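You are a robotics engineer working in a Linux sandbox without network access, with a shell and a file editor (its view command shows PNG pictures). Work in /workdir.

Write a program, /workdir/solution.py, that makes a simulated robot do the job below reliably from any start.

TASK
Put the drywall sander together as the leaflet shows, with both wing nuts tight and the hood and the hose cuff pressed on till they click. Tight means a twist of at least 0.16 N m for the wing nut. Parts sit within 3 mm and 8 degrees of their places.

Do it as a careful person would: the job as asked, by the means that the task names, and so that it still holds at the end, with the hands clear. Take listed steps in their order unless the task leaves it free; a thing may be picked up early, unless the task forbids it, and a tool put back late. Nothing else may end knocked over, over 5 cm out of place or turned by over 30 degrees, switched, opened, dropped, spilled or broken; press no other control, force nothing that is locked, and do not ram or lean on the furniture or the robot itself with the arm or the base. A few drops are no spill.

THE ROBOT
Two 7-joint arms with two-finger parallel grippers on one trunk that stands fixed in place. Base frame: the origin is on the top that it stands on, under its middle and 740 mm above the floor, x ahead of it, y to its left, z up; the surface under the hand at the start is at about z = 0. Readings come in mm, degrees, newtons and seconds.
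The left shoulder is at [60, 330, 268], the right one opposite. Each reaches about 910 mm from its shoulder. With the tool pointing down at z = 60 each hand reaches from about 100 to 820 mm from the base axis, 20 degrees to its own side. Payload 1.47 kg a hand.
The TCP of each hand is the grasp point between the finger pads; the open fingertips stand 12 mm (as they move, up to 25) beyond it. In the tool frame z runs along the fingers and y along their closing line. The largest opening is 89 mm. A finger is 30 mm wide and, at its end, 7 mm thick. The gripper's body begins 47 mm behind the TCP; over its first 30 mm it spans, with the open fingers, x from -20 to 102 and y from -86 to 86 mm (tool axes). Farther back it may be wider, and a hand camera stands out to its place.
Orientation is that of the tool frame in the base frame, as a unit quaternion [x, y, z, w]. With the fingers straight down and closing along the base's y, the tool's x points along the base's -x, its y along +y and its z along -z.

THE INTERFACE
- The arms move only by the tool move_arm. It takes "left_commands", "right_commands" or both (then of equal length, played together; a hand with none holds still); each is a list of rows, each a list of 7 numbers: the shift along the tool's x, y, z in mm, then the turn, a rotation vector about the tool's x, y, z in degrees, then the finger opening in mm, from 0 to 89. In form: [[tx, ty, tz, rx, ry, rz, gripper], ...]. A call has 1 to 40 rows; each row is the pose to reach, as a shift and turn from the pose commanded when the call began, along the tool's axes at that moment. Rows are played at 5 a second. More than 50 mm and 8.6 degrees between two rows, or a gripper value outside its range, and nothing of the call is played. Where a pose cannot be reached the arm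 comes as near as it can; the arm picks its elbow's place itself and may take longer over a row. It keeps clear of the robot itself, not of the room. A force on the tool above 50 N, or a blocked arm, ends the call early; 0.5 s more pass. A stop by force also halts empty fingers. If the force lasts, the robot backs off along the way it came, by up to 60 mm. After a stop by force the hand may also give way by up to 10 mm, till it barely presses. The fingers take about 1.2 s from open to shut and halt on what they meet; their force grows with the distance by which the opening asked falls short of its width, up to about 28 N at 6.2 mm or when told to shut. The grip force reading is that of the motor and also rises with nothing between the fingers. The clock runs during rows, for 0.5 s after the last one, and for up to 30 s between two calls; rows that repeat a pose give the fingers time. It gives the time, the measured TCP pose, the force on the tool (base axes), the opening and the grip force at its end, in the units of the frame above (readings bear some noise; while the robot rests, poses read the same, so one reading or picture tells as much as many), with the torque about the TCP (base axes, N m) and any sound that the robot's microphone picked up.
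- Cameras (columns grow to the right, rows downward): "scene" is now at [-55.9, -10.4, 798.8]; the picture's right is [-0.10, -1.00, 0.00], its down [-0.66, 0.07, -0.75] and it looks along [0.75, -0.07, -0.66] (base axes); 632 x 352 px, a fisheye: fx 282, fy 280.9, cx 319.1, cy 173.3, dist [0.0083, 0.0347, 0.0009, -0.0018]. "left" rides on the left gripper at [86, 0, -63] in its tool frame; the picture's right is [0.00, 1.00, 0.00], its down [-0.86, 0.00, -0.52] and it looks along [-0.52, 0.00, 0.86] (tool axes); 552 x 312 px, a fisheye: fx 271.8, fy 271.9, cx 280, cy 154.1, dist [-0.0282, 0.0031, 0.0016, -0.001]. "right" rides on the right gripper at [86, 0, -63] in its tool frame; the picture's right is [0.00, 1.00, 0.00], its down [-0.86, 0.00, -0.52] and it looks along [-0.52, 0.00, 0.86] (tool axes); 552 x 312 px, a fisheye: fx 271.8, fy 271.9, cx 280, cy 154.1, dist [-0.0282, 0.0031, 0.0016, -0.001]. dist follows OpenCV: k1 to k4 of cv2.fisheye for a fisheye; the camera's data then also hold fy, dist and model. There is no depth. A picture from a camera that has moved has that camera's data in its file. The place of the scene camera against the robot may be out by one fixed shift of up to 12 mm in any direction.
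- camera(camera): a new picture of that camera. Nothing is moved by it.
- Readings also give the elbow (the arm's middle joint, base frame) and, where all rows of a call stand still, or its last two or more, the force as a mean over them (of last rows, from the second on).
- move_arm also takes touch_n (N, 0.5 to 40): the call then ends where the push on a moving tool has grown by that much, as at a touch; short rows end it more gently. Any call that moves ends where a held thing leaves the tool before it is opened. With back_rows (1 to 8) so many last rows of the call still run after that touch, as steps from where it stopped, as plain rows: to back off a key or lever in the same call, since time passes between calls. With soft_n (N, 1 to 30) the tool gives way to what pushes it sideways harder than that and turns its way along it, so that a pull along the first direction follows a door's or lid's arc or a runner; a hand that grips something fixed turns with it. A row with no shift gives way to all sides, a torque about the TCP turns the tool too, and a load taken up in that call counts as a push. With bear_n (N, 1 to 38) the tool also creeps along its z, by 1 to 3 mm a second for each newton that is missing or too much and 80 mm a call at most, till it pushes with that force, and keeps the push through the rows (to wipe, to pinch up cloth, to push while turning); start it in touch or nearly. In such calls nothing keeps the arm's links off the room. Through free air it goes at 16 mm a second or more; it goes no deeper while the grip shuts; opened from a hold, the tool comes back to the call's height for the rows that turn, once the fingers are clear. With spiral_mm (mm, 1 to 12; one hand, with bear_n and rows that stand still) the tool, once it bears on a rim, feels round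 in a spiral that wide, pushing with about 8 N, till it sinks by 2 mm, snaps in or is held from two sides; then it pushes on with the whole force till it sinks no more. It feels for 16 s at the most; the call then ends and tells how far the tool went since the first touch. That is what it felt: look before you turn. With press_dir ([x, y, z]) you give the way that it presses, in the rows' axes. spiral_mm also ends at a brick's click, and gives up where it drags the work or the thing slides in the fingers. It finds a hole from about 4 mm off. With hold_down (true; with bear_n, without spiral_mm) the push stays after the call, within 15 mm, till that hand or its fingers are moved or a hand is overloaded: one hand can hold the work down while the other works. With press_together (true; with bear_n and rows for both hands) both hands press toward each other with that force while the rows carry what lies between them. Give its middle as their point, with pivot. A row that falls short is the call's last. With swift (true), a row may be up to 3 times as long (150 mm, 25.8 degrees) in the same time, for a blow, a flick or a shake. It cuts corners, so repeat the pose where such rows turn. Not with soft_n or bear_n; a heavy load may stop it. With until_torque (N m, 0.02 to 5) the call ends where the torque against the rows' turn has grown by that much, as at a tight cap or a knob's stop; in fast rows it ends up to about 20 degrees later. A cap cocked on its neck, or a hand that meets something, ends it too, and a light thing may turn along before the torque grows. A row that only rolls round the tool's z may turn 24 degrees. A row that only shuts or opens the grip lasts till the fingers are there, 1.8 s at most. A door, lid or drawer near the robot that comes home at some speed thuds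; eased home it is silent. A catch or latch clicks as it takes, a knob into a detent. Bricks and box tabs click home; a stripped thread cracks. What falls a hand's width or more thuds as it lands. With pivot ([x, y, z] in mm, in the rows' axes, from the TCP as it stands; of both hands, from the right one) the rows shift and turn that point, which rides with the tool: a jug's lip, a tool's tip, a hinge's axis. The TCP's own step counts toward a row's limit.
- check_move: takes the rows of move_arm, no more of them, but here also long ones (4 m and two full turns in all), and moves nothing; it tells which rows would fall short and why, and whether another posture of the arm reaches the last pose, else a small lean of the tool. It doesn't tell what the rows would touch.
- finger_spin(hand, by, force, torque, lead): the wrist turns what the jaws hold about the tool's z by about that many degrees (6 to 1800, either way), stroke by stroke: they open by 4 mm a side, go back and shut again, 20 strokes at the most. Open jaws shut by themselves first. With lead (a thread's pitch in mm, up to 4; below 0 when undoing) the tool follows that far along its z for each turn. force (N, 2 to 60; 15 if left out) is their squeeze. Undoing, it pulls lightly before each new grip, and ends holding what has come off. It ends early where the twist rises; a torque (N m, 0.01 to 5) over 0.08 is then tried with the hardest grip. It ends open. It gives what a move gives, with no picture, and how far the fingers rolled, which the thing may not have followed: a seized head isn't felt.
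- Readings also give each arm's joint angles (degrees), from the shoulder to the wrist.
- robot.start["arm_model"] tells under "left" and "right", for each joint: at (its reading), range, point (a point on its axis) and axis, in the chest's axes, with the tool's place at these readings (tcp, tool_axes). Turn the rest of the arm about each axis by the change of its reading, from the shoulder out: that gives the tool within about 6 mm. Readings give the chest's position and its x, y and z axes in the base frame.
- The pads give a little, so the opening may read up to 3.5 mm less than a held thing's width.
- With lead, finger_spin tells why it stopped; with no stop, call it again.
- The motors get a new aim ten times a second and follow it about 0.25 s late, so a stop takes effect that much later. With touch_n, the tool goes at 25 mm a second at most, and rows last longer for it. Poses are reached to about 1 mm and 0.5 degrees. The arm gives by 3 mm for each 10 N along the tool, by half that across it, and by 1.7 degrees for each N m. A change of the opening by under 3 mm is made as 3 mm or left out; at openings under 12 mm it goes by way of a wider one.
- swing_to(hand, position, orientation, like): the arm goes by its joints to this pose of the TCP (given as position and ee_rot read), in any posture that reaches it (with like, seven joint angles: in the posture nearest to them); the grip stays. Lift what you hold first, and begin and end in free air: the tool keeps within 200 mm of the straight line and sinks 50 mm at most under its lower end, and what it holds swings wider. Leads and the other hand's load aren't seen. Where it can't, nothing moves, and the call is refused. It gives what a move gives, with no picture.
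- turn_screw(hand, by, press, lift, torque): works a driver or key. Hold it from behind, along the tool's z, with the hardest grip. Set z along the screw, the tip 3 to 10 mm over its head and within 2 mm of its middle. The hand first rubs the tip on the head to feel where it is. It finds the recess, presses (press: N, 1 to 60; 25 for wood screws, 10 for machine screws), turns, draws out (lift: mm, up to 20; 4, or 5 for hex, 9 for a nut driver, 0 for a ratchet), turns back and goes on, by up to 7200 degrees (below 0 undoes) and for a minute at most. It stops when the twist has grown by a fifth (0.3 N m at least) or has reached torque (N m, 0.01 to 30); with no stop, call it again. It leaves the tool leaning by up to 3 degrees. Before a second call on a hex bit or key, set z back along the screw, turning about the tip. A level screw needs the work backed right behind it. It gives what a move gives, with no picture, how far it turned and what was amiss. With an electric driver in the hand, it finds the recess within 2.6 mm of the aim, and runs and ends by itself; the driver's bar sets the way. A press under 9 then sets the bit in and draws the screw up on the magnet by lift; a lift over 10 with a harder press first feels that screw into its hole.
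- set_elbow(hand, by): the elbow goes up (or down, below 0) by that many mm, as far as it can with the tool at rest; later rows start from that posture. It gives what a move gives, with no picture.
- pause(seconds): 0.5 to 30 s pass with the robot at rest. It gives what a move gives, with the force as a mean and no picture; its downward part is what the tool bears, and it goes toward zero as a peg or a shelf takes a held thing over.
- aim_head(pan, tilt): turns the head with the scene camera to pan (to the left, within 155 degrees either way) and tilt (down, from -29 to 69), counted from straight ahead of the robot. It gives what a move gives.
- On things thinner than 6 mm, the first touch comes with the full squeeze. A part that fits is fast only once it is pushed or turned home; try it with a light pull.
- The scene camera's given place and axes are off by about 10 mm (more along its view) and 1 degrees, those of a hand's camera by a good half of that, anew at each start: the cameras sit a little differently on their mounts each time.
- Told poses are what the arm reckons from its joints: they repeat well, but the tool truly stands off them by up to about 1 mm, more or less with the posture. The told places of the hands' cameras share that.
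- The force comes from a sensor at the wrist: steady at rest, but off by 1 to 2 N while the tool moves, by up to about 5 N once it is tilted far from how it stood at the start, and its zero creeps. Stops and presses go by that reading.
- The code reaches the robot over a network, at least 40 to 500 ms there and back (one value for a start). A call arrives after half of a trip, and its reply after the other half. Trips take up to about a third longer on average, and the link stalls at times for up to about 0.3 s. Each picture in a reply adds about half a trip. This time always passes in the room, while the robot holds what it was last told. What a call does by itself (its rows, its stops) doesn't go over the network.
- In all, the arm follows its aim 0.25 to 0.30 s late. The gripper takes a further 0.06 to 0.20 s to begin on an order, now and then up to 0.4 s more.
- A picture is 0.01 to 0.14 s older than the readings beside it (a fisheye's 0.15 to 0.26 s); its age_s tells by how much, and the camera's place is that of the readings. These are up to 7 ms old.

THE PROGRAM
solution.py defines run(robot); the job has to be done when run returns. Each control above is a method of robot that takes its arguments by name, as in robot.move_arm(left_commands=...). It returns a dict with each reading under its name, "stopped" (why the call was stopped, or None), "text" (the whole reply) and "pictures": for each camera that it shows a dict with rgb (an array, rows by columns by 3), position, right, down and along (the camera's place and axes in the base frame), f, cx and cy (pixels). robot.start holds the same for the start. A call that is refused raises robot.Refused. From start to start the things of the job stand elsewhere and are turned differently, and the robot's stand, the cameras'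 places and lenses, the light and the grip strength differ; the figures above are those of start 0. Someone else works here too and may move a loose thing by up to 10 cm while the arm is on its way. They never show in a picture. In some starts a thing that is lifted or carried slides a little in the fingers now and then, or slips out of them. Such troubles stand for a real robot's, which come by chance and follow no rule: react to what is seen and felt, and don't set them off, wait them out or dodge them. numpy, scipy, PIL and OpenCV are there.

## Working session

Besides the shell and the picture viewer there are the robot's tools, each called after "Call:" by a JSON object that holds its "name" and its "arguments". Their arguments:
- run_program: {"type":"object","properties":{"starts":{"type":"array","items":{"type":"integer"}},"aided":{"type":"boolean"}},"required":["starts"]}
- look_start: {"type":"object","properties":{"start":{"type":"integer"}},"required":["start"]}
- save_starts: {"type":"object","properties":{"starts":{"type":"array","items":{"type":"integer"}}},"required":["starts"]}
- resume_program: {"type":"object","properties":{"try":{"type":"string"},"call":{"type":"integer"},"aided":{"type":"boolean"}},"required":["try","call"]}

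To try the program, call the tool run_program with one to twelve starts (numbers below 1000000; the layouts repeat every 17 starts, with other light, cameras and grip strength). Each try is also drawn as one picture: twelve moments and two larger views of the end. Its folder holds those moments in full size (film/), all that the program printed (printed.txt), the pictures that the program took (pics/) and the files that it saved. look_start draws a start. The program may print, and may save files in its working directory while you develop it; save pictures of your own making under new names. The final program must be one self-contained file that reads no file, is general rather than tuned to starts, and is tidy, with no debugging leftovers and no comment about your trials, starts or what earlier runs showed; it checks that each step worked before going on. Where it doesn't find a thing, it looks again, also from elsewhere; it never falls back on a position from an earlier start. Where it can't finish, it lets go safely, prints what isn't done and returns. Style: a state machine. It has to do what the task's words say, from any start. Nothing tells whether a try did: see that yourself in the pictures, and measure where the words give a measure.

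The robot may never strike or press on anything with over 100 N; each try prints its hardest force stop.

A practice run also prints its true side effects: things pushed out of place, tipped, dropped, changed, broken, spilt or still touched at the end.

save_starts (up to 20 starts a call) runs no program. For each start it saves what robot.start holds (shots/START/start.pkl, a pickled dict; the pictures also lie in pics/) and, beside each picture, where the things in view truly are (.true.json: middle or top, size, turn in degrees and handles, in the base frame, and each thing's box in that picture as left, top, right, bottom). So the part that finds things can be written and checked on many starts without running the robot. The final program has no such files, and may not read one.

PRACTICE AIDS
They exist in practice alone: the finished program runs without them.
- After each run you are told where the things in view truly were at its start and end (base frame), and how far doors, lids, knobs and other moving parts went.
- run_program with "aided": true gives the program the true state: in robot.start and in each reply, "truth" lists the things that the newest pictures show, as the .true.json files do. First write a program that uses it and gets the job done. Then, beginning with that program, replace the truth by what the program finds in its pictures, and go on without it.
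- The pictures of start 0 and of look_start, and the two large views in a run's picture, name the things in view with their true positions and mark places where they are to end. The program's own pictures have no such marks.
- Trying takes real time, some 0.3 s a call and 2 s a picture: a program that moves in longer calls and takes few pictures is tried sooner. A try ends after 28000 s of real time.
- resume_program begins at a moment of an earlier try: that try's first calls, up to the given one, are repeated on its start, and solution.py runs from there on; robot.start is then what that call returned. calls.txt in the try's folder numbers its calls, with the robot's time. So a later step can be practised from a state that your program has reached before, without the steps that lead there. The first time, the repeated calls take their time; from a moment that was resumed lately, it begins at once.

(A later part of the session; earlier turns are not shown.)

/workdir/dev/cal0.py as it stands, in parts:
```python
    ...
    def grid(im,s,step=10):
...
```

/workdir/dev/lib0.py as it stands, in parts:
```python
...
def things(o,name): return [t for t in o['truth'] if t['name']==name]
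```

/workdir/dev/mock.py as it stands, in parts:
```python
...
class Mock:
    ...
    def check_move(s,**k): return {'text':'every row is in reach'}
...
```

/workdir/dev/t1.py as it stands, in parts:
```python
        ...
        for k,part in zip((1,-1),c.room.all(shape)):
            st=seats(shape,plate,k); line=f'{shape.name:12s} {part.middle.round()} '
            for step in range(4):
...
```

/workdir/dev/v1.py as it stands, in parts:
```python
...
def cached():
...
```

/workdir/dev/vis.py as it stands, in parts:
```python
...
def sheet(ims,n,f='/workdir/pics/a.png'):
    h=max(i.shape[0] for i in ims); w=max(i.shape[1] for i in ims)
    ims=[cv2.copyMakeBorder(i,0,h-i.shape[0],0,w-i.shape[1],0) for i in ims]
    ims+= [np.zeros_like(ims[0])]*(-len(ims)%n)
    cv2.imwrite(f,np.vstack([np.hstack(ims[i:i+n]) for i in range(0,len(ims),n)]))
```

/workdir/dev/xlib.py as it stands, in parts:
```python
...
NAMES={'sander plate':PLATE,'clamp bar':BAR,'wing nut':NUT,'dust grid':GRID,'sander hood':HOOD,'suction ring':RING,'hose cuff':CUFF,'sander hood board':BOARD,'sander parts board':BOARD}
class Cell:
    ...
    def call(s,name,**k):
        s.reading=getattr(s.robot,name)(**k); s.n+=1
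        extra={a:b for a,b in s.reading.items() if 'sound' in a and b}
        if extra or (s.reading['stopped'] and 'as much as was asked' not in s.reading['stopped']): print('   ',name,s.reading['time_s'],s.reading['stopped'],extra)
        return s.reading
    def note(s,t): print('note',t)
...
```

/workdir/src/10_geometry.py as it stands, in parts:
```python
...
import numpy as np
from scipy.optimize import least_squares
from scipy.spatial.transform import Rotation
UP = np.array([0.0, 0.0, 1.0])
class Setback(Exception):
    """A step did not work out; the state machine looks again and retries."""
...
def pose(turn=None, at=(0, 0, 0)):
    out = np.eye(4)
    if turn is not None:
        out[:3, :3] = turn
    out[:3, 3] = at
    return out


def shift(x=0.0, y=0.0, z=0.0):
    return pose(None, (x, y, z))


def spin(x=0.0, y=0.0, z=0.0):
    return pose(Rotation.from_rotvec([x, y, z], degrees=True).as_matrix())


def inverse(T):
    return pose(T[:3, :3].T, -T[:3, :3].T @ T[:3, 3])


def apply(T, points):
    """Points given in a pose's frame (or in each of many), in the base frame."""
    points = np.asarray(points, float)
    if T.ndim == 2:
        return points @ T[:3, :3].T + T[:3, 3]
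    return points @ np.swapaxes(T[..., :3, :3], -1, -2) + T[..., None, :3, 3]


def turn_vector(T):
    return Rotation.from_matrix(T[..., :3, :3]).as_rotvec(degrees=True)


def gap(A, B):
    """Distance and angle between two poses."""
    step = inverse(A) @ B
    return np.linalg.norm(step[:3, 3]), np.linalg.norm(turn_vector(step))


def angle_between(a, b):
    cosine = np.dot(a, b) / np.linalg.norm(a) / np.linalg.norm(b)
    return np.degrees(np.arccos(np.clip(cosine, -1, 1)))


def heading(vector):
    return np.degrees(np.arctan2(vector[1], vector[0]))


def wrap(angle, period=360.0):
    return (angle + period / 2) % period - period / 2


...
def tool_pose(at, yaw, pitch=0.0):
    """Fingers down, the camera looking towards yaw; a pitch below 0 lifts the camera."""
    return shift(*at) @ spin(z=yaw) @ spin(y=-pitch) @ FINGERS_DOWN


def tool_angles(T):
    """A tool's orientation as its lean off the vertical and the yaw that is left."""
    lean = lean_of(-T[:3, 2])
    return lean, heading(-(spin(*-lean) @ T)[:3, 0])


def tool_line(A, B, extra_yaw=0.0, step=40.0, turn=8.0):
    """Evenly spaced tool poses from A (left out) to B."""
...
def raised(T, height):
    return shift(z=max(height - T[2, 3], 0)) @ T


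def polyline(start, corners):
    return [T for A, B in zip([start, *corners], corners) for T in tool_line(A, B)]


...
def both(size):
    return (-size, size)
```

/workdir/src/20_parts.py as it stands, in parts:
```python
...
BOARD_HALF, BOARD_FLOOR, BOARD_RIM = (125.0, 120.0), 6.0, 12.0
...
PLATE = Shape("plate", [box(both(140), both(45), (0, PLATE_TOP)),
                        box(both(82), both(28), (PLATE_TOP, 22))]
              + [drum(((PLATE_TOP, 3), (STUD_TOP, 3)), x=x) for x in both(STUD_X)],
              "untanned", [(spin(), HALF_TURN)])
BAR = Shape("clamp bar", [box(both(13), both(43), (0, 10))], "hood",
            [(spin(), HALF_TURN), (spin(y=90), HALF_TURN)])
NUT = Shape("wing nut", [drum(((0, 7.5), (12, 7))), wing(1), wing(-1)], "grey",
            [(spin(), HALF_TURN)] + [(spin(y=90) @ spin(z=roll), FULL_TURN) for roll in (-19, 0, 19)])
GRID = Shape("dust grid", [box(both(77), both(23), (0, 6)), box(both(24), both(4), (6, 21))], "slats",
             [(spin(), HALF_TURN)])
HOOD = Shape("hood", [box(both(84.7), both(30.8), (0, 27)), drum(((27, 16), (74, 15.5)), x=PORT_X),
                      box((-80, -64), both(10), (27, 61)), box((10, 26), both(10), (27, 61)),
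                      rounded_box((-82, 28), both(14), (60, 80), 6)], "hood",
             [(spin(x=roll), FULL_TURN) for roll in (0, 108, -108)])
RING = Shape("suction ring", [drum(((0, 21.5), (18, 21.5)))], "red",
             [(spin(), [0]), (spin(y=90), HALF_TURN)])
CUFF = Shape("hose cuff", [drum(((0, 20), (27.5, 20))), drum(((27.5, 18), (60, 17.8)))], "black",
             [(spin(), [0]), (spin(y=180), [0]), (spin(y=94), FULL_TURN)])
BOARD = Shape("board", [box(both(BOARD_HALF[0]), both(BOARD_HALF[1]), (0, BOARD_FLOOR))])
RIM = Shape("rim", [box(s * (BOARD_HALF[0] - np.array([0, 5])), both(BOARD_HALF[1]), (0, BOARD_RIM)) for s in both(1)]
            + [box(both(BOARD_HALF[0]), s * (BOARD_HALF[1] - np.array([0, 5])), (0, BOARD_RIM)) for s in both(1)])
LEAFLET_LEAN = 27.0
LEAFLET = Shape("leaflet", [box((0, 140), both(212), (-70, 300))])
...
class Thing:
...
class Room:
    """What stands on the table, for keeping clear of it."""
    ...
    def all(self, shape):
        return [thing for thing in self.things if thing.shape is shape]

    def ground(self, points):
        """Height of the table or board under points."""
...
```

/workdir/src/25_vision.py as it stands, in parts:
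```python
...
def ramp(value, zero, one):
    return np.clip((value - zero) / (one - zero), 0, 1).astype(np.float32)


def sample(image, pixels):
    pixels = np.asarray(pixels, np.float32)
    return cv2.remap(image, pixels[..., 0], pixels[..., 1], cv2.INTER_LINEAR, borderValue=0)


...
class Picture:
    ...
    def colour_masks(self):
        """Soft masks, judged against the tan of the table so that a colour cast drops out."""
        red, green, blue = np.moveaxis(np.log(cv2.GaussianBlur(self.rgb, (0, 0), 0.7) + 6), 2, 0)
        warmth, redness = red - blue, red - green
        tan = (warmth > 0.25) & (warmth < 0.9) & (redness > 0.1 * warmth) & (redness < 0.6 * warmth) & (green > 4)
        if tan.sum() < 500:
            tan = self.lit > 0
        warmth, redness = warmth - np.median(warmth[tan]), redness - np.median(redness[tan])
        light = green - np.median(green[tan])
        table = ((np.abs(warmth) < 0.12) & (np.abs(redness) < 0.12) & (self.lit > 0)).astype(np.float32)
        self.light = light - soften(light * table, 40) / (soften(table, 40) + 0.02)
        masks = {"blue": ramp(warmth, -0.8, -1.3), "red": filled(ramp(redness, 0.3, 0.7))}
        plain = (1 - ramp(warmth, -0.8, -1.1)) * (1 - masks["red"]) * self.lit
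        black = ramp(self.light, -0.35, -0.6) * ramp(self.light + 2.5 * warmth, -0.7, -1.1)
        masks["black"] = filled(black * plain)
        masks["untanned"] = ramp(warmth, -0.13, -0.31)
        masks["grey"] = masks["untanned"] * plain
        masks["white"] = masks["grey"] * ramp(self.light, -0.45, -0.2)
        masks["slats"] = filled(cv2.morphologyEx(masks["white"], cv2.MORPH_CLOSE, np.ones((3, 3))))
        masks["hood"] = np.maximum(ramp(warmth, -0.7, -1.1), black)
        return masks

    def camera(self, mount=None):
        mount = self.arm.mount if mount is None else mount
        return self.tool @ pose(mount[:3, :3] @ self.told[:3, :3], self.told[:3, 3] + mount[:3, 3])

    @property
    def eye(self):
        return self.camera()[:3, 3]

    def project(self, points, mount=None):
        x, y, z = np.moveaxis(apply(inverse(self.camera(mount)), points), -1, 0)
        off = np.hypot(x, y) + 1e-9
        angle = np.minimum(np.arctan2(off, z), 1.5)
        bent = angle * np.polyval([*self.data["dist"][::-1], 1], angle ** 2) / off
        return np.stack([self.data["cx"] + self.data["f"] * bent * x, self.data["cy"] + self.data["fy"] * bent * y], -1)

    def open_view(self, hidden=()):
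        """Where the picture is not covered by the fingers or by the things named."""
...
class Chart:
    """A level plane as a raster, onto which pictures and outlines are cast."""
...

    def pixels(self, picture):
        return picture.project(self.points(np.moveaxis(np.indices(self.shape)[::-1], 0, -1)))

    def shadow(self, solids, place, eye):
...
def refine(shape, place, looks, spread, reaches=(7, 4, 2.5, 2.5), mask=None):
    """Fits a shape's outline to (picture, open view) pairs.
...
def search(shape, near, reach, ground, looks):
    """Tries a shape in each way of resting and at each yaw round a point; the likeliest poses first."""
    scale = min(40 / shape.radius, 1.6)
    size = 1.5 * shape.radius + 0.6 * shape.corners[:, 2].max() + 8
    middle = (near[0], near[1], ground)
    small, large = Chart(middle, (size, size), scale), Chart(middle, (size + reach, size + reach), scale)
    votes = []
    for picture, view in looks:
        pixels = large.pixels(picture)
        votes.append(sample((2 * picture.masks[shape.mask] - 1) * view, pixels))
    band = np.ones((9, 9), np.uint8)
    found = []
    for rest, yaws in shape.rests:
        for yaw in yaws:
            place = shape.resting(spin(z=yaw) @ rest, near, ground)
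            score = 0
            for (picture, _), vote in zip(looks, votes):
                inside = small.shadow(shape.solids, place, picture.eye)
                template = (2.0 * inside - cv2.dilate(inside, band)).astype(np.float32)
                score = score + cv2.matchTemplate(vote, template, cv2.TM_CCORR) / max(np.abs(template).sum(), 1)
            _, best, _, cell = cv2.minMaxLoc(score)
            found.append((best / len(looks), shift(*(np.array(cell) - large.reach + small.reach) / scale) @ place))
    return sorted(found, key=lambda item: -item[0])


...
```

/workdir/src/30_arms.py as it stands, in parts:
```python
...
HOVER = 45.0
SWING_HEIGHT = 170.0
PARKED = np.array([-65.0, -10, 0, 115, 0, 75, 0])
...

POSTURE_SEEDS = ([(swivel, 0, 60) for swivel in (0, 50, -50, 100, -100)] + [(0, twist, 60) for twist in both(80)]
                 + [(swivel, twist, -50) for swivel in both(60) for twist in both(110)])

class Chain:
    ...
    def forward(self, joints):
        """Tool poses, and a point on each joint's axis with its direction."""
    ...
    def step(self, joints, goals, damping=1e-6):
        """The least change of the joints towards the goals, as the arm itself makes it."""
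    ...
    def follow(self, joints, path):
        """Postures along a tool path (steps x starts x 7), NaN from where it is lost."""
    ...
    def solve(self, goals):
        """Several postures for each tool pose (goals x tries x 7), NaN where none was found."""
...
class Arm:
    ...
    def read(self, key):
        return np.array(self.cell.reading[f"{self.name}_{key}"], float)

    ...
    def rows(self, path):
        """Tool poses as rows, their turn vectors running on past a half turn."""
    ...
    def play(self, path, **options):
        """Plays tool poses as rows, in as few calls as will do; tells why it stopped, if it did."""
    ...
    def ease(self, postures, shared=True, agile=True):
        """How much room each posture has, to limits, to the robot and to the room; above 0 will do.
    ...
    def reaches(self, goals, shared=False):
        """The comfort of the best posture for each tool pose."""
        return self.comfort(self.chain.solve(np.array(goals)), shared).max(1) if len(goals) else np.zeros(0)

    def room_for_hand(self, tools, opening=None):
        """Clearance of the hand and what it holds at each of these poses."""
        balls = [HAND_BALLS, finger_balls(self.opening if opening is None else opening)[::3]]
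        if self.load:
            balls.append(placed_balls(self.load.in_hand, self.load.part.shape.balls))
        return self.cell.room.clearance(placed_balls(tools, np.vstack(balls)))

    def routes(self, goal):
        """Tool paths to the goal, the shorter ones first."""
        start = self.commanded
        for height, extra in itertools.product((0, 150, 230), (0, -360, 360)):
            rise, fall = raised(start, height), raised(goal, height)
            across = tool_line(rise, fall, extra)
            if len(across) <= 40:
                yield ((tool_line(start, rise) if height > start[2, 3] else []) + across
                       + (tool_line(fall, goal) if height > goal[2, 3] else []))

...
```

View /workdir/pics/a.png

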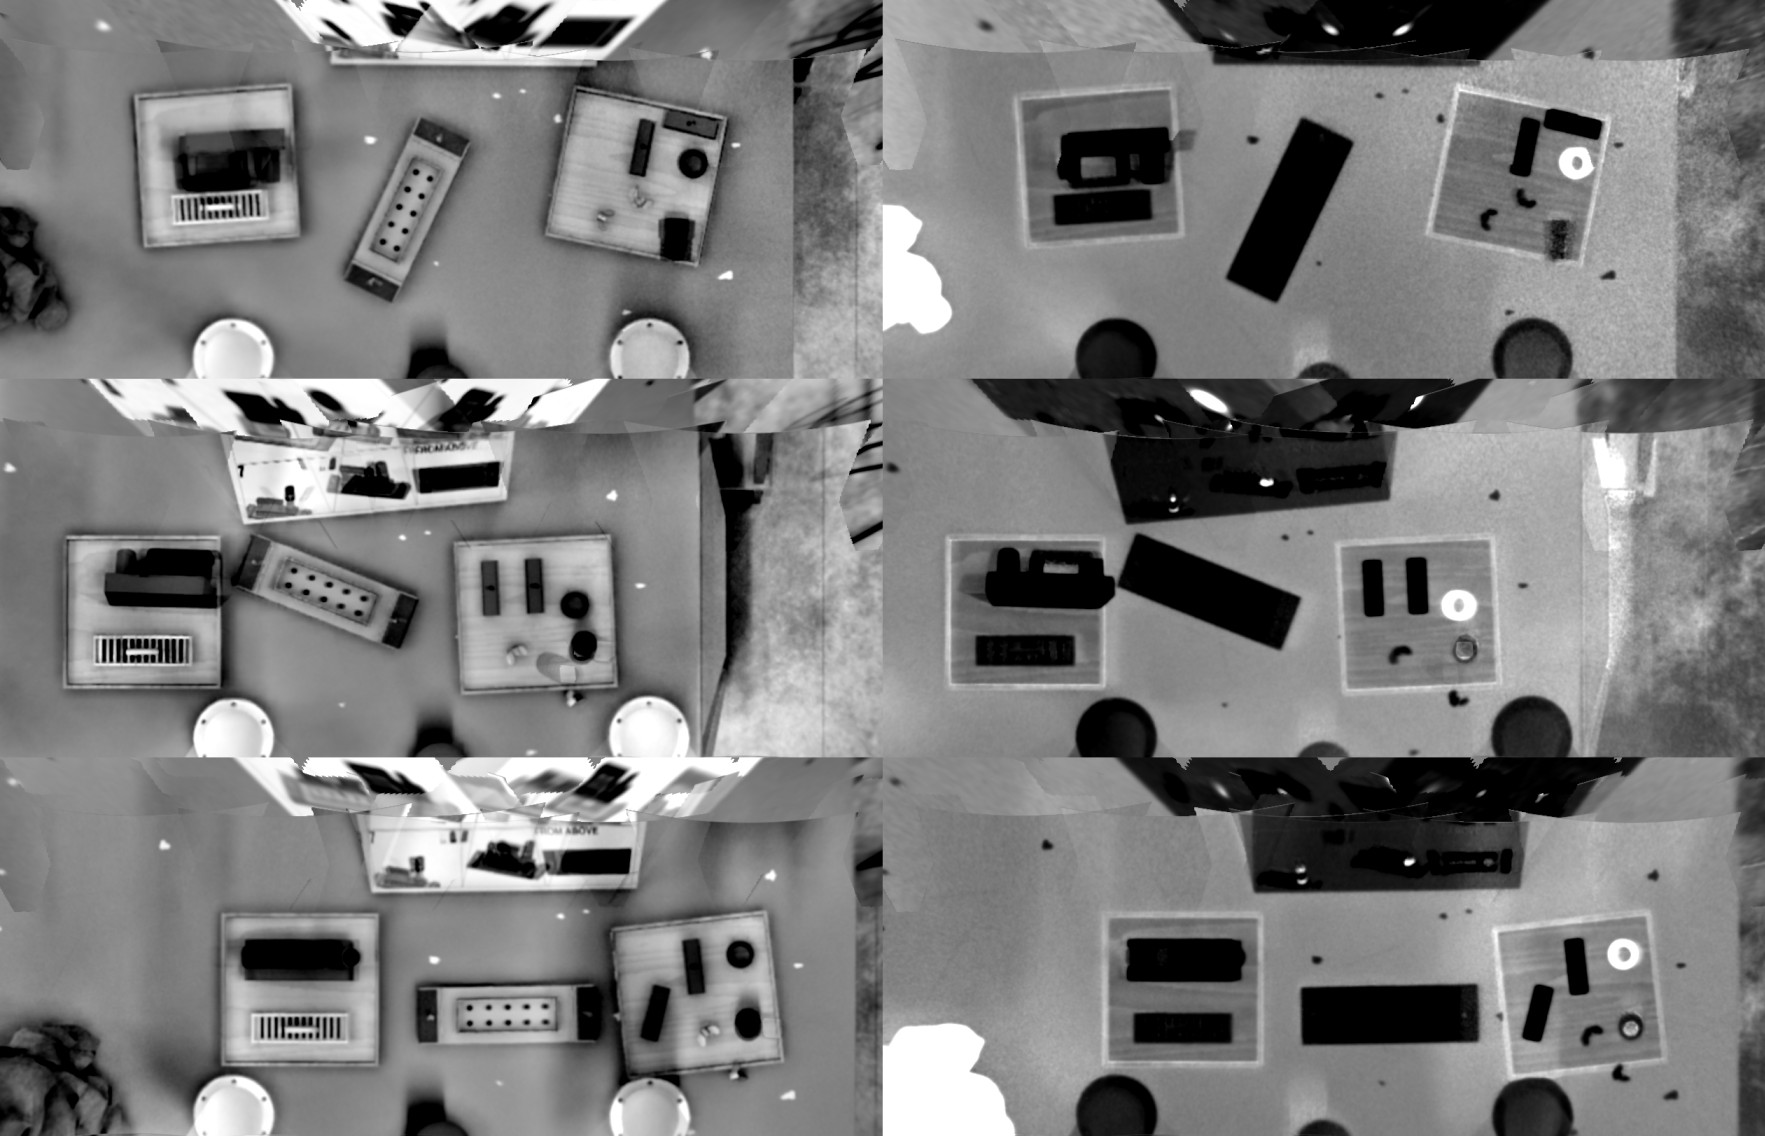

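```bash
cd /workdir && cp -r src /tmp/src_old && python3 - <<'E'
s=open('src/30_arms.py').read()
i=s.index("    def routes(self, goal):")
new='''    def upright(self, T, scatter=0.0):
        """A fingers-down pose near T, at a handy distance from the shoulder."""
        x, y, yaw = scatter * self.cell.dice.normal(size=3)
        out = np.array([max(T[0, 3] + x, 280), T[1, 3] + y]) - self.chain.shoulder[:2]
        at = self.chain.shoulder[:2] + out * np.clip(np.linalg.norm(out), 300, 600) / np.linalg.norm(out)
        return tool_pose((*at, max(T[2, 3], TRAVEL_HEIGHT)), tool_angles(T)[1] + yaw)

    def routes(self, goal):
        """Tool paths to the goal: plain ones first, then detours by way of upright poses."""
        start = self.commanded
        ways = [(height, None) for height in (0, TRAVEL_HEIGHT)] + [(TRAVEL_HEIGHT, 0), (260, None), (260, 0)]
        for height, scatter in ways + [(TRAVEL_HEIGHT, 40), (260, 40)] * 2:
            out, back = [start, raised(start, height)], [raised(goal, height), goal]
            if scatter is not None:
                out.append(self.upright(out[-1], scatter))
                back.insert(0, self.upright(back[0], scatter))
            yaw = wrap(tool_angles(back[0])[1] - tool_angles(out[-1])[1])
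            for winding in (0, -360 * np.sign(yaw)):
                yield polyline(start, out[1:]) + tool_line(out[-1], back[0], winding) + polyline(back[0], back[1:])

    def postures(self, goal, then=(), shared=True):
        """Plainly reached postures at a pose from which the poses `then` can follow, the best first."""
        postures = self.chain.solve(goal[None])[0]
        postures = postures[self.ease(postures, shared) > 0]
        if not len(postures):
            return postures, np.zeros(0)
        above = raised(goal, TRAVEL_HEIGHT)
        way_out = self.chain.follow(postures, [goal] + polyline(goal, [above, self.upright(above)]))
        way_out[..., 6] = np.clip(way_out[..., 6], -160, 160)
        plain = (self.ease(way_out, shared).min(0) > 0) & (np.abs(way_out[-1, :, 4]) < 75) & (way_out[-1, :, 5] > 0)
        comfort = plain * self.comfort(self.chain.follow(postures, [goal] + polyline(goal, then)), shared).min(0)
        best = [i for i in np.argsort(-comfort) if comfort[i] > 0]
        return postures[best], comfort[best]

    def can_descend(self, goal):
        return self.postures(shift(z=HOVER) @ goal, [goal], shared=False)[1].max(initial=0) > 0.08

    def travel(self, goal, then=(), rest=0):
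        """Goes to a pose in free air, in a posture from which the poses `then` can follow."""
        onward = polyline(goal, then)
        ends, comfort = self.postures(goal, then)
        if not len(ends):
            raise Setback(f"the {self.name} arm has no posture for that pose")
        for _ in range(3):
            slack = min(0.0, self.ease(self.joints[None])[0] - 3)
            for path in filter(self.is_clear, self.routes(goal)):
                if self.runs_well(path, onward, 0.5 * comfort[0], slack):
                    return self.finish(path, rest)
                index, hops = self.junction(path, ends[comfort > 0.6 * comfort[0]], slack)
                if hops and self.allows(path[:index + 1]):
                    self.finish(path[:index + 1])
                    self.swivel(hops)
                    if self.runs_well(path[index:], onward, 0.25 * comfort[0], slack):
                        return self.finish(path[index:], rest)
                    break
            else:
                break
        raise Setback(f"no clear way for the {self.name} arm")

    def is_clear(self, path):
        """Whether hand and load have room along a path: as much as at its ends, and more between them."""
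        tools = np.array([self.commanded, *path])
        room = self.room_for_hand(tools)
        away = np.linalg.norm(tools[:, None, :3, 3] - tools[[0, -1], :3, 3], axis=-1)
        return np.all(room > np.minimum((np.minimum(room[[0, -1]], 20) - 3 + 0.2 * away).min(1), 30))

    def runs_well(self, path, onward, comfort, slack):
        along = self.chain.follow(self.joints[None], path + onward)[:, 0]
        return (self.comfort(along[len(path) - 1:]).min() > comfort and self.ease(along).min() > slack
                and self.allows(path + onward))

    def junction(self, path, ends, slack):
        """Where on a path the elbow can swing over into a posture that arrives well, and the postures between."""
        out = self.chain.follow(self.joints[None], path)
        back = self.chain.follow(ends, path[::-1])[::-1]
        usable = ((np.minimum.accumulate(self.ease(out)) > slack) & (self.room_for_hand(np.array(path)) > 30)[:, None]
                  & (np.minimum.accumulate(self.ease(back)[::-1])[::-1] > 0))
        change = np.where(usable, np.abs(out - back).max(-1), np.inf)
        index, end = np.unravel_index(change.argmin(), change.shape)
        if not 5 < change[index, end] < 150:
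            return 0, []
        between = np.linspace(out[index, 0], back[index, end], 3 * int(change[index, end] / 30 + 1) + 1)
        for _ in range(6):
            between, error = self.chain.step(between, path[index])
        smooth = error.max() < 1e-3 and np.abs(np.diff(between, axis=0)).max() < 20
        return index, list(between[3::3]) if smooth and self.ease(between, agile=False).min() > slack else []

    def swivel(self, postures):
        """Swings the arm through postures that leave the tool where it is."""
        tool = self.commanded
        for joints in postures:
            try:
                reply = self.cell.call(
                    "swing_to", hand=self.name, position=tool[:3, 3].tolist(), like=joints.tolist(),
                    orientation=Rotation.from_matrix(tool[:3, :3]).as_quat().tolist())
            except self.cell.robot.Refused as refusal:
                return self.cell.note(refusal)
            self.commanded = self.tool
            if reply["stopped"]:
                raise Setback(f"the {self.name} arm was stopped: {reply['stopped']}")

    def finish(self, path, rest=0):
        stopped = self.play(path + path[-1:] * rest)
        if stopped or gap(self.tool, path[-1])[0] > 6:
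            raise Setback(f"the {self.name} arm did not arrive: {stopped or 'it fell short'}")

    def allows(self, path):
        """Asks the robot whether the arm can follow this path from where it stands."""
        picks = np.unique(np.linspace(0, len(path) - 1, 40).round().astype(int))
        reply = self.cell.robot.check_move(**{f"{self.name}_commands": self.rows([path[i] for i in picks])})
        return "fall short" not in reply["text"]

    def travel_to_any(self, goals, rest=0):
        """Goes to the first of these poses that can be reached."""
        goals = [T for T, room in zip(goals, self.room_for_hand(np.array(goals))) if room > 15]
        tries = 0
        for batch in range(0, len(goals), 8):
            for goal, comfort in zip(goals[batch:], self.reaches(goals[batch:batch + 8], shared=True)):
                if comfort > 0.2 and tries < 5:
                    try:
                        return self.travel(goal, rest=rest)
                    except Setback as setback:
                        self.cell.note(setback)
                        tries += 1
        raise Setback(f"the {self.name} arm reaches none of the poses asked")

    def park(self):
        """Turns the arm away to its own side."""
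        postures = np.array([np.r_[PARKED[:6], np.clip(self.joints[6], -limit, limit)] for limit in (150, 90, 0)])
        goals = self.chain.forward(postures)[0]
        if gap(self.tool, goals[0])[0] > 40:
            self.travel_to_any(list(goals))


'''
s=s[:i]+new
s=s.replace("SWING_HEIGHT = 170.0","TRAVEL_HEIGHT = 160.0")
s=s.replace('''POSTURE_SEEDS = ([(swivel, 0, 60) for swivel in (0, 50, -50, 100, -100)] + [(0, twist, 60) for twist in both(80)]
                 + [(swivel, twist, -50) for swivel in both(60) for twist in both(110)])''','''POSTURE_SEEDS = ([(swivel, 0, 60) for swivel in (0, 40, -40, 80, -80)] + [(0, twist, 60) for twist in both(80)]
                 + [(0, twist, -40) for twist in both(60)])''')
open('src/30_arms.py','w').write(s)
g=open('src/10_geometry.py').read()
g=g.replace('''    return [T for A, B in zip([start, *corners], corners) for T in tool_line(A, B)]''','''    return [T for A, B in zip([start, *corners], corners) if not np.allclose(A, B) for T in tool_line(A, B)]''')
open('src/10_geometry.py','w').write(g)
E
export OMP_NUM_THREADS=1; cat > dev/s2.py <<'E'
import sys; sys.path.insert(0,'/workdir/dev')
from v1 import *
import time
for f,P,T,arms,plate in cached():
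    for a in arms.values():
        pp=[p for p in P if p.tag=='plate' and p.arm is a]
        out=[]
        for sel in ([0],[0,1],[0,2],[0,1,2,3]):
            t0=time.time()
            looks=[(pp[i],pp[i].open_view()) for i in sel if i<len(pp)]
            r=refine(PLATE,shift(2,-2)@a.plate@spin(z=1),looks,[20,20,.3,.3,.3,15]); d=inverse(a.plate)@r.place
            out.append(f"{d[:2,3]} {turn_vector(d)[2]:.2f} m{r.match:.2f}")
        print(f[14:26],a.name[0],' | '.join(out),round(time.time()-t0,2))
E
python3 dev/s2.py
```

```text
008_start0/d l [ 0.37 -0.58] 0.10 m0.70 | [ 0.04 -0.41] 0.00 m0.64 | [ 0.13 -0.67] 0.06 m0.59 | [ 0.06 -0.22] -0.04 m0.57 0.08
008_start0/d r [-1.6   0.79] -0.09 m0.58 | [0.49 0.62] -0.01 m0.52 | [-1.09  0.41] -0.14 m0.65 | [-0.45  0.19] -0.06 m0.61 0.08
008_start16/ l [-0.41  0.11] 0.13 m0.59 | [-0.33 -0.24] 0.07 m0.61 | [0.01 0.31] 0.12 m0.51 | [0.07 0.03] -0.05 m0.56 0.08
008_start16/ r [-0.36  0.43] 0.06 m0.66 | [0.06 0.4 ] -0.15 m0.55 | [0.02 0.14] 0.10 m0.50 | [0.15 0.23] -0.11 m0.54 0.09
009_start12/ l [-0.53 -0.1 ] 0.11 m0.92 | [-0.14 -0.22] 0.07 m0.74 | [-0.4   0.11] 0.06 m0.80 | [-0.14 -0.02] 0.03 m0.65 0.08
009_start12/ r [ 0.49 -0.24] 0.12 m0.86 | [0.63 0.1 ] 0.05 m0.79 | [-0.44  0.12] 0.09 m0.78 | [-0.21  0.06] 0.05 m0.85 0.08
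009_start2/d l [-1.32 -0.65] 0.15 m0.71 | [-0.77 -0.9 ] 0.15 m0.48 | [-0.78 -0.35] -0.01 m0.75 | [ 0.04 -0.24] -0.09 m0.54 0.08
009_start2/d r [-0.13  0.1 ] 0.00 m0.96 | [-0.07 -0.01] 0.01 m0.87 | [0.2  0.18] -0.00 m0.75 | [0.23 0.02] 0.02 m0.76 0.09
009_start3/d l [-0.68  0.13] 0.07 m0.61 | [-0.67  0.05] 0.09 m0.60 | [ 0.01 -0.11] 0.01 m0.60 | [-0.   -0.06] 0.09 m0.62 0.09
009_start3/d r [-1.04 -0.05] -0.02 m0.68 | [-0.25  0.14] -0.15 m0.55 | [-0.29 -0.06] 0.02 m0.63 | [-0.17 -0.02] -0.03 m0.62 0.08
009_start7/d l [-0.29 -0.6 ] 0.08 m0.89 | [-0.19 -0.46] -0.01 m0.68 | [ 0.64 -0.71] 0.08 m0.64 | [ 0.35 -0.71] -0.11 m0.49 0.09
009_start7/d r [ 0.63 -0.12] -0.01 m0.63 | [ 0.67 -0.42] -0.18 m0.46 | [ 0.72 -0.16] -0.04 m0.58 | [0.3  0.02] -0.01 m0.54 0.09
009_start8/d l [-0.72 -0.32] 0.05 m0.91 | [ 0.5  -0.34] 0.12 m0.59 | [-0.22 -0.22] -0.01 m0.85 | [ 0.06 -0.2 ] 0.08 m0.67 0.08
009_start8/d r [ 0.46 -0.07] 0.04 m0.97 | [ 0.48 -0.05] 0.03 m0.87 | [0.54 0.12] 0.04 m0.71 | [0.56 0.06] 0.02 m0.73 0.08
```

```bash
cd /workdir && python3 - <<'E'
s=open('src/25_vision.py').read()
s=s.replace('''        masks["hood"] = np.maximum(ramp(warmth, -0.7, -1.1), black)
''','''        masks["hood"] = np.maximum(ramp(warmth, -0.7, -1.1), black)
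        masks["paper"] = (masks["untanned"] + masks["white"]) / 2
        masks["chalk"] = masks["grey"] * ramp(self.light, 0.15, 0.35)
        wood = np.clip(cv2.GaussianBlur(redness, (0, 0), 0.8), -0.03, 0.1)
        ridges = cv2.morphologyEx(wood, cv2.MORPH_TOPHAT, np.ones((11, 11)))
        masks["rim"] = ramp(ridges, 0.015, 0.06) * (1 - masks["red"])
''')
s=s.replace('''    def pixels(self, picture):
        return picture.project(self.points(np.moveaxis(np.indices(self.shape)[::-1], 0, -1)))
''','''    def grid(self):
        return self.points(np.moveaxis(np.indices(self.shape)[::-1], 0, -1))

    def pixels(self, picture):
        return picture.project(self.grid()).astype(np.float32)
''')
s=s.replace('''    found = []
    for rest, yaws in shape.rests:
        for yaw in yaws:''','''    found = []
    for rest, yaws in shape.rests:
        tried = []
        for yaw in yaws:''')
s=s.replace('''            found.append((best / len(looks), shift(*(np.array(cell) - large.reach + small.reach) / scale) @ place))
    return sorted(found, key=lambda item: -item[0])
''','''            tried.append((best, shift(*(np.array(cell) - large.reach + small.reach) / scale) @ place))
        scores = np.array([score for score, _ in tried])
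        found += [tried[i] for i in np.flatnonzero(scores >= np.maximum(np.roll(scores, 1), np.roll(scores, -1)))]
    found.sort(key=lambda item: -item[0])
    return [place for score, place in found[:4] if score >= found[0][0] - 0.15 * len(looks)]


def leeway(shape, place, height=0.3, tilt=0.5):
    """The spread for a shape that rests on level ground; a wing nut on its side may also rock."""
    if shape is NUT and place[2, 2] < 0.7:
        tilt += 8
    return [20, 20, height, *(15 * np.abs(place[2, :3]) + tilt)]


def locate(shape, near, reach, ground, looks):
    """The best sighting of a shape round a point: resting on the ground, or else propped on something."""
    places = search(shape, near, reach, ground, looks)
    best = max((refine(shape, place, looks, leeway(shape, place)) for place in places), key=lambda s: s.match)
    if best.match < 0.8 and len(looks) > 1 and shape is not PLATE:
        for place in [best.place] + places[:2]:
            propped = refine(shape, place, looks, leeway(shape, place, 5, 12), reaches=(10, 7, 4, 2.5, 2.5))
            if propped.match > best.match + 0.12:
                best = propped
    return best


def best_looks(pictures, point, radius, hidden, count=2):
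    """The pictures that show a place most steeply and most freely, with their open views."""
    disc = point + radius * np.array([(x, y, 0) for x in (-0.7, 0, 0.7) for y in (-0.7, 0, 0.7)])

    def worth(picture):
        sight = picture.eye - point
        return sample(picture.open_view(), picture.project(disc)[None]).mean() ** 2 * sight[2] / (sight @ sight) ** 1.5

    return [(picture, picture.open_view(hidden)) for picture in sorted(pictures, key=worth, reverse=True)[:count]]


class Mosaic(Chart):
    """The table from straight above, pieced together from pictures."""

    def __init__(self, pictures):
        eyes = np.array([picture.eye[:2] for picture in pictures])
        super().__init__((*(eyes.min(0) + eyes.max(0)) / 2, 10), np.ptp(eyes, axis=0) / 2 + 260, 0.6)
        self.pictures, self.maps = pictures, [self.pixels(picture) for picture in pictures]
        sights = (picture.eye - self.grid() for picture in pictures)
        self.weights = [((sight[..., 2] / np.linalg.norm(sight, axis=-1)) ** 12).astype(np.float32) for sight in sights]

    def blend(self, mask, hidden):
        total, weight = 0, 2e-3
        for picture, pixels, steep in zip(self.pictures, self.maps, self.weights):
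            share = steep * sample(picture.open_view(hidden), pixels)
            total, weight = total + share * sample(picture.masks[mask], pixels), weight + share
        return total / weight

    def blobs(self, shape, hidden):
        """Middles and half lengths of the patches that have a shape's colour and about its size."""
        image = self.blend(shape.mask, hidden)
        _, labels, stats, centres = cv2.connectedComponentsWithStats((image > 0.45).astype(np.uint8))
        share = stats[:, cv2.CC_STAT_AREA] / self.scale ** 2 / (4 * shape.half[0] * shape.half[1])
        oddness = np.abs(np.log(share))
        if shape is NUT:
            oddness += 2 * np.bincount(labels.ravel(), self.blend("chalk", hidden).ravel()) / stats[:, cv2.CC_STAT_AREA]
        return [(self.points(centres[i]), stats[i, 2:4].max() / self.scale / 2)
                for i in np.argsort(oddness) if i and 0.2 < share[i] < 6]

    def find(self, shape, room, hidden):
        """Sightings of a shape among what is not yet accounted for, the likeliest first."""
        found = []
        for near, size in self.blobs(shape, hidden)[:5]:
            looks = best_looks(self.pictures, near, shape.radius, hidden)
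            found.append(locate(shape, near, 15 + np.clip(size - shape.half.min(), 0, 90), room.ground(near), looks))
            if found[-1].match > 0.7:
                break
        return sorted((sighting for sighting in found if sighting.match > 0.25), key=lambda s: -s.match)

    def overlay(self, image, stencil, yaws):
        """Lays weighted points (x, y, weight) over an image where they sum highest: that sum and the pose."""
        points = stencil * (1, 1, 0)
        small = Chart((0, 0, 0), (np.linalg.norm(points, axis=1).max() + 2,) * 2, self.scale)
        image = cv2.GaussianBlur(image, (0, 0), 1.2)
        padded = cv2.copyMakeBorder(image, *[small.reach[0]] * 4, cv2.BORDER_CONSTANT)
        tried = []
        for yaw in yaws:
            template = np.zeros(small.shape, np.float32)
            cells = small.cells(apply(spin(z=yaw), points)).round().astype(int)
            np.add.at(template, (cells[:, 1], cells[:, 0]), stencil[:, 2])
            _, score, _, cell = cv2.minMaxLoc(cv2.matchTemplate(padded, template, cv2.TM_CCORR))
            tried.append((score, *self.points(cell)[:2], yaw))

        def cost(x):
            return -sample(image, self.cells(apply(shift(*x[:2]) @ spin(z=x[2]), points))[None])[0] @ stencil[:, 2]

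        start = np.array(max(tried)[1:])
        simplex = start + np.vstack([np.zeros(3), 2 * np.eye(3)])
        fit = minimize(cost, start, method="Nelder-Mead", options={"initial_simplex": simplex, "xatol": 0.05})
        return -fit.fun, shift(*fit.x[:2]) @ spin(z=fit.x[2])

    def find_leaflet(self, hidden):
        """The leaflet by its foot: paper behind a straight edge, bare table before it and beside it."""
        def patch(xs, ys, weight):
            return [(x, y, weight / len(xs) / len(ys)) for x in xs for y in ys]

        along, beyond = range(-204, 205, 6), [side * y for side in both(1) for y in (218, 224, 236, 250)]
        stencil = (patch((3, 7), along, 0.5) + patch((15, 30, 50, 80), along, 0.5)
                   + patch((-3, -7, -15), along, -0.8) + patch((-4, 4, 12), beyond, -0.4))
        score, foot = self.overlay(self.blend("paper", hidden), np.array(stencil), range(-30, 31, 3))
        return foot @ spin(y=LEAFLET_LEAN) if score > 0.5 else None

    def find_board(self, hidden):
        """A board by the reddish line of its rim."""
        def frame(inset, weight):
            x, y = np.array(BOARD_HALF) - inset
            corners = np.array([(x, y), (-x, y), (-x, -y), (x, -y)])
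            line = np.vstack([np.linspace(a, b, 60) for a, b in zip(corners, np.roll(corners, 1, 0))])
            return np.c_[line, np.full(len(line), weight / len(line))]

        stencil = np.vstack([frame(2.5, 1), frame(-9, -0.5), frame(14, -0.5)])
        score, place = self.overlay(self.blend("rim", hidden), stencil, range(0, 180, 3))
        print('board score',score)
        return place if score > 0.15 else None
''')
open('src/25_vision.py','w').write(s)
g=open('src/10_geometry.py').read()
g=g.replace("from scipy.optimize import least_squares","from scipy.optimize import least_squares, minimize")
open('src/10_geometry.py','w').write(g)
E
export OMP_NUM_THREADS=1; cat > dev/s3.py <<'E'
import sys; sys.path.insert(0,'/workdir/dev')
from v1 import *
import time
for f,P,T,arms,plate in cached():
    print('==',f[14:26]); t0=time.time()
    room=Room([(60,330,0),(60,-330,0)]); M=Mosaic([p for p in P if p.tag=='survey'])
    lf=M.find_leaflet(room.things); t=[t for t in T if 'leaflet' in t['name']][0]
    print('leaflet',lf[:2,3],heading(lf[:3,1])-90,'true',apply(shift(*t['centre'][:2])@spin(z=t['yaw']+90),(-96,0,0))[:2],t['yaw']+90,round(time.time()-t0,1))
    room.things.append(Thing(LEAFLET,lf))
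    for _ in range(2):
        t0=time.time(); b=M.find_board([t for t in room.things if t.shape is not RIM]); t=min([t for t in T if 'board' in t['name']],key=lambda t:np.linalg.norm(t['centre'][:2]-b[:2,3]))
        print('board',b[:2,3]-t['centre'][:2],round(wrap(heading(b[:3,0])-t['yaw'],180),1),round(time.time()-t0,1)); room.things+=[Thing(BOARD,b),Thing(RIM,b)]
    for shape in (PLATE,HOOD,CUFF,BAR,BAR,RING,GRID,NUT,NUT):
        t0=time.time(); F=M.find(shape,room,[t for t in room.things if t.shape not in (BOARD,RIM)])
        if not F: print(shape.name,'NOT FOUND'); continue
        th=Thing(shape,F[0].place); room.things.append(th); t=min([t for t in T if NAMES.get(t['name']) is shape],key=lambda t:np.linalg.norm(t['centre']-th.middle))
        print(f'  {shape.name:12s}',(th.middle-t['centre']).round(),'tilt',round(angle_between(th.place[:3,2],UP)),t['tilt'],[round(s.match,2) for s in F],round(time.time()-t0,1))
E
timeout 500 python3 dev/s3.py
```

```text
== 008_start0/d
leaflet [330.33 195.54] 20.35295512543182 true [512.06 198.65] 2.0 0.9
board score 0.4959808905125097
board [-1.58  1.46] 0.0 0.8
board score 0.2891148690112789
board [-1.9  -1.73] 0.5 0.6
  plate        [-76. 258.   6.] tilt 0 0 [np.float64(0.5)] 0.9
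  hood         [-1. -1. -0.] tilt 0 0 [np.float64(0.47)] 2.8
  hose cuff    [-1.  1. -0.] tilt 94 94 [np.float64(0.97)] 0.3
  clamp bar    [-1.  1.  0.] tilt 0 0 [np.float64(0.98)] 0.3
  clamp bar    [-1.  1.  0.] tilt 0 0 [np.float64(0.99)] 0.3
  suction ring [-1.  0. -0.] tilt 0 0 [np.float64(0.54), np.float64(0.48)] 0.6
dust grid NOT FOUND
  wing nut     [-0.  1.  0.] tilt 89 90 [np.float64(0.96)] 0.6
  wing nut     [-1.  0. -0.] tilt 95 90 [np.float64(0.85)] 1.3
== 008_start16/
leaflet [407.27  74.1 ] 2.611435981184627 true [409.13  72.98] 3.0 0.7
board score 0.5740748515835243
board [ 2.02 -0.81] -0.2 0.7
board score 0.42905756965767294
board [ 3.13 -0.71] 0.2 0.7
  plate        [ 1. -0. -0.] tilt 0 0 [np.float64(0.69), np.float64(0.28)] 1.0
  hood         [ 1. -0. -0.] tilt 0 0 [np.float64(0.96)] 0.6
  hose cuff    [ 1. -1. -0.] tilt 0 0 [np.float64(0.72)] 0.4
  clamp bar    [ 1.  0. -0.] tilt 0 0 [np.float64(0.97)] 0.2
  clamp bar    [ 0.  0. -0.] tilt 0 0 [np.float64(0.97)] 0.2
  suction ring [ 0.  1. -0.] tilt 0 0 [np.float64(0.89)] 0.2
  dust grid    [-0.  1. -0.] tilt 0 0 [np.float64(0.96)] 0.2
  wing nut     [ 1. -1. -1.] tilt 68 80 [np.float64(0.73)] 0.8
  wing nut     [1. 0. 1.] tilt 98 90 [np.float64(0.87)] 0.7
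== 009_start12/
leaflet [524.37 -36.49] -0.597950661128678 true [527. -36.] 0.0 0.6
board score 0.45304340679166727
board [ 0.49 -0.71] -0.3 0.7
board score 0.3278716141937589
board [-1.07  2.08] 0.3 0.7
  plate        [ 1. -0.  0.] tilt 0 0 [np.float64(0.8)] 0.2
  hood         [-0. -0. -1.] tilt 108 108 [np.float64(0.75)] 0.8
  hose cuff    [ 1. -1. -0.] tilt 94 94 [np.float64(0.97), np.float64(0.31)] 0.7
  clamp bar    [ 1. -2. -0.] tilt 0 0 [np.float64(0.98)] 0.4
  clamp bar    [ 1. -1.  0.] tilt 0 0 [np.float64(0.93)] 0.3
  suction ring [ 0. -1. -0.] tilt 0 0 [np.float64(0.99)] 0.2
  dust grid    [ 0. -0. -0.] tilt 0 0 [np.float64(0.87)] 0.2
  wing nut     [ 1. -1.  1.] tilt 91 90 [np.float64(0.94)] 1.3
  wing nut     [-0. -1.  1.] tilt 93 90 [np.float64(0.91)] 1.8
== 009_start2/d
leaflet [482.15  28.75] 0.49766038802793844 true [486.01  28.32] 1.0 0.5
board score 0.4374955294721101
board [-0.04 -3.75] -0.3 0.6
board score 0.2715295501654468
board [-1.37 -2.27] 0.5 0.6
  plate        [-0.  2.  0.] tilt 0 0 [np.float64(0.6), np.float64(0.32)] 0.6
  hood         [ 0.  1. -0.] tilt 0 0 [np.float64(0.91)] 0.5
  hose cuff    [-1. -1. -0.] tilt 94 94 [np.float64(0.96), np.float64(0.34)] 0.7
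  clamp bar    [-0. -2. -0.] tilt 0 0 [np.float64(0.98)] 0.2
  clamp bar    [-0. -2. -0.] tilt 0 0 [np.float64(0.97)] 0.2
  suction ring [-0. -1. -0.] tilt 0 0 [np.float64(0.8)] 0.2
  dust grid    [-0.  1. -0.] tilt 0 0 [np.float64(0.94)] 0.2
  wing nut     [-0. -2. -0.] tilt 92 83 [np.float64(0.87)] 0.6
wing nut NOT FOUND
== 009_start3/d
leaflet [416.63 106.16] 5.289872955838874 true [419.37 105.63] 5.0 0.6
board score 0.5157390300386409
board [-0.45 -3.83] 0.0 0.6
board score 0.347688069644595
board [ 2.01 -0.66] -0.1 0.6
  plate        [-1. -1.  0.] tilt 0 0 [np.float64(0.91)] 0.1
  hood         [-1. -1. -1.] tilt 108 108 [np.float64(0.74)] 0.7
  hose cuff    [ 2.  0. -0.] tilt 0 0 [np.float64(0.26)] 1.2
  clamp bar    [ 0.  1. -0.] tilt 0 0 [np.float64(0.97)] 0.2
  clamp bar    [ 0.  1. -0.] tilt 0 0 [np.float64(0.97)] 0.2
  suction ring [ 1. -2. -6.] tilt 3 0 [np.float64(0.91)] 0.3
  dust grid    [-1. -1. -0.] tilt 0 0 [np.float64(0.88)] 0.2
  wing nut     [ 1. -0. -0.] tilt 87 85 [np.float64(0.82)] 1.4
  wing nut     [ 1.  0. -0.] tilt 89 90 [np.float64(0.93)] 3.2
== 009_start7/d
leaflet [417.37 -99.41] 1.104961544119007 true [419.01 -97.68] 1.0 0.6
board score 0.4609599022452423
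board [ 0.27 -1.56] -0.5 0.6
board score 0.3496348266228769
board [ 3.16 -0.07] -0.0 0.6
  plate        [ 1. -2.  0.] tilt 0 0 [np.float64(0.89)] 0.1
  hood         [ 1. -1. -0.] tilt 0 0 [np.float64(0.95)] 0.5
  hose cuff    [ 2. -1. -3.] tilt 6 0 [np.float64(0.8), np.float64(0.32)] 0.8
  clamp bar    [-0. -2. -0.] tilt 0 0 [np.float64(0.97)] 0.2
  clamp bar    [-1. -2. -0.] tilt 0 0 [np.float64(0.99)] 0.3
  suction ring [-1. -2. -0.] tilt 0 0 [np.float64(0.92), np.float64(0.35)] 0.6
  dust grid    [ 1. -1. -0.] tilt 0 0 [np.float64(0.99)] 0.2
  wing nut     [-1. -1. -0.] tilt 90 90 [np.float64(0.96), np.float64(0.66), np.float64(0.38), np.float64(0.28)] 3.0
  wing nut     [-2. -2. -1.] tilt 87 82 [np.float64(0.66), np.float64(0.38), np.float64(0.28)] 4.0
== 009_start8/d
leaflet [415.9   49.73] -0.6619554589925514 true [419.01  49.68] -1.0 0.6
board score 0.3671642902481679
board [0.14 1.61] -0.3 0.6
board score 0.2987816422952569
board [-0.93 -0.6 ] 0.8 0.6
  plate        [-2.  1. -0.] tilt 0 0 [np.float64(0.68), np.float64(0.41)] 0.7
  hood         [-1.  1. -1.] tilt 108 108 [np.float64(0.71)] 0.8
  hose cuff    [ 0.  1. -0.] tilt 94 94 [np.float64(0.97)] 0.3
  clamp bar    [-0.  1. -0.] tilt 0 0 [np.float64(0.97)] 0.2
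  clamp bar    [-1.  1. -0.] tilt 0 0 [np.float64(0.95)] 0.2
  suction ring [-0.  1. -0.] tilt 0 0 [np.float64(0.88)] 0.2
  dust grid    [-2. -0. -0.] tilt 0 0 [np.float64(0.98)] 0.2
  wing nut     [113. 367.  -6.] tilt 93 90 [np.float64(0.74)] 3.6
wing nut NOT FOUND
```

```bash
cd /workdir && export OMP_NUM_THREADS=1; cat > dev/s4.py <<'E'
import sys; sys.path.insert(0,'/workdir/dev')
from v1 import *
ims=[]
for f,P,T,arms,plate in cached():
    if not any(k in f for k in('start8','start2','start7','start16')): continue
    pp=[p for p in P if p.tag=='survey']
    for t in T:
        if t['name']=='wing nut':
            c=np.array(t['centre']); print(f[14:26],c)
            p=best_looks(pp,c,25,[],1)[0][0]
            pl=shift(*c)@shift(*-NUT.middle)
            q=best_looks([p for p in P if p.tag=='wing nut'],c,25,[],1)[0][0]
            def crop(p,mask=None):
                u=p.project(c); r=50*272/np.linalg.norm(c-p.eye); k=100/r
                M=np.array([[k,0,100-k*u[0]],[0,k,100-k*u[1]]])
                src=p.rgb[...,::-1] if mask is None else np.repeat(p.masks[mask][...,None]*250,3,2)
                return np.clip(cv2.warpAffine(src,M,(200,200),flags=cv2.INTER_CUBIC),0,255).astype(np.uint8)
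            ims+=[crop(p),crop(p,'grey'),crop(p,'chalk'),crop(q)]
sheet(ims,8)
E
python3 dev/s4.py
```

```text
008_start16/ [ 132. -266.    9.]
008_start16/ [ 158. -143.   13.]
009_start2/d [ 177. -320.    8.]
009_start2/d [ 216. -283.   14.]
009_start7/d [ 130. -469.    9.]
009_start7/d [ 194. -422.   14.]
009_start8/d [ 203. -213.   14.]
009_start8/d [ 187. -282.   14.]
```

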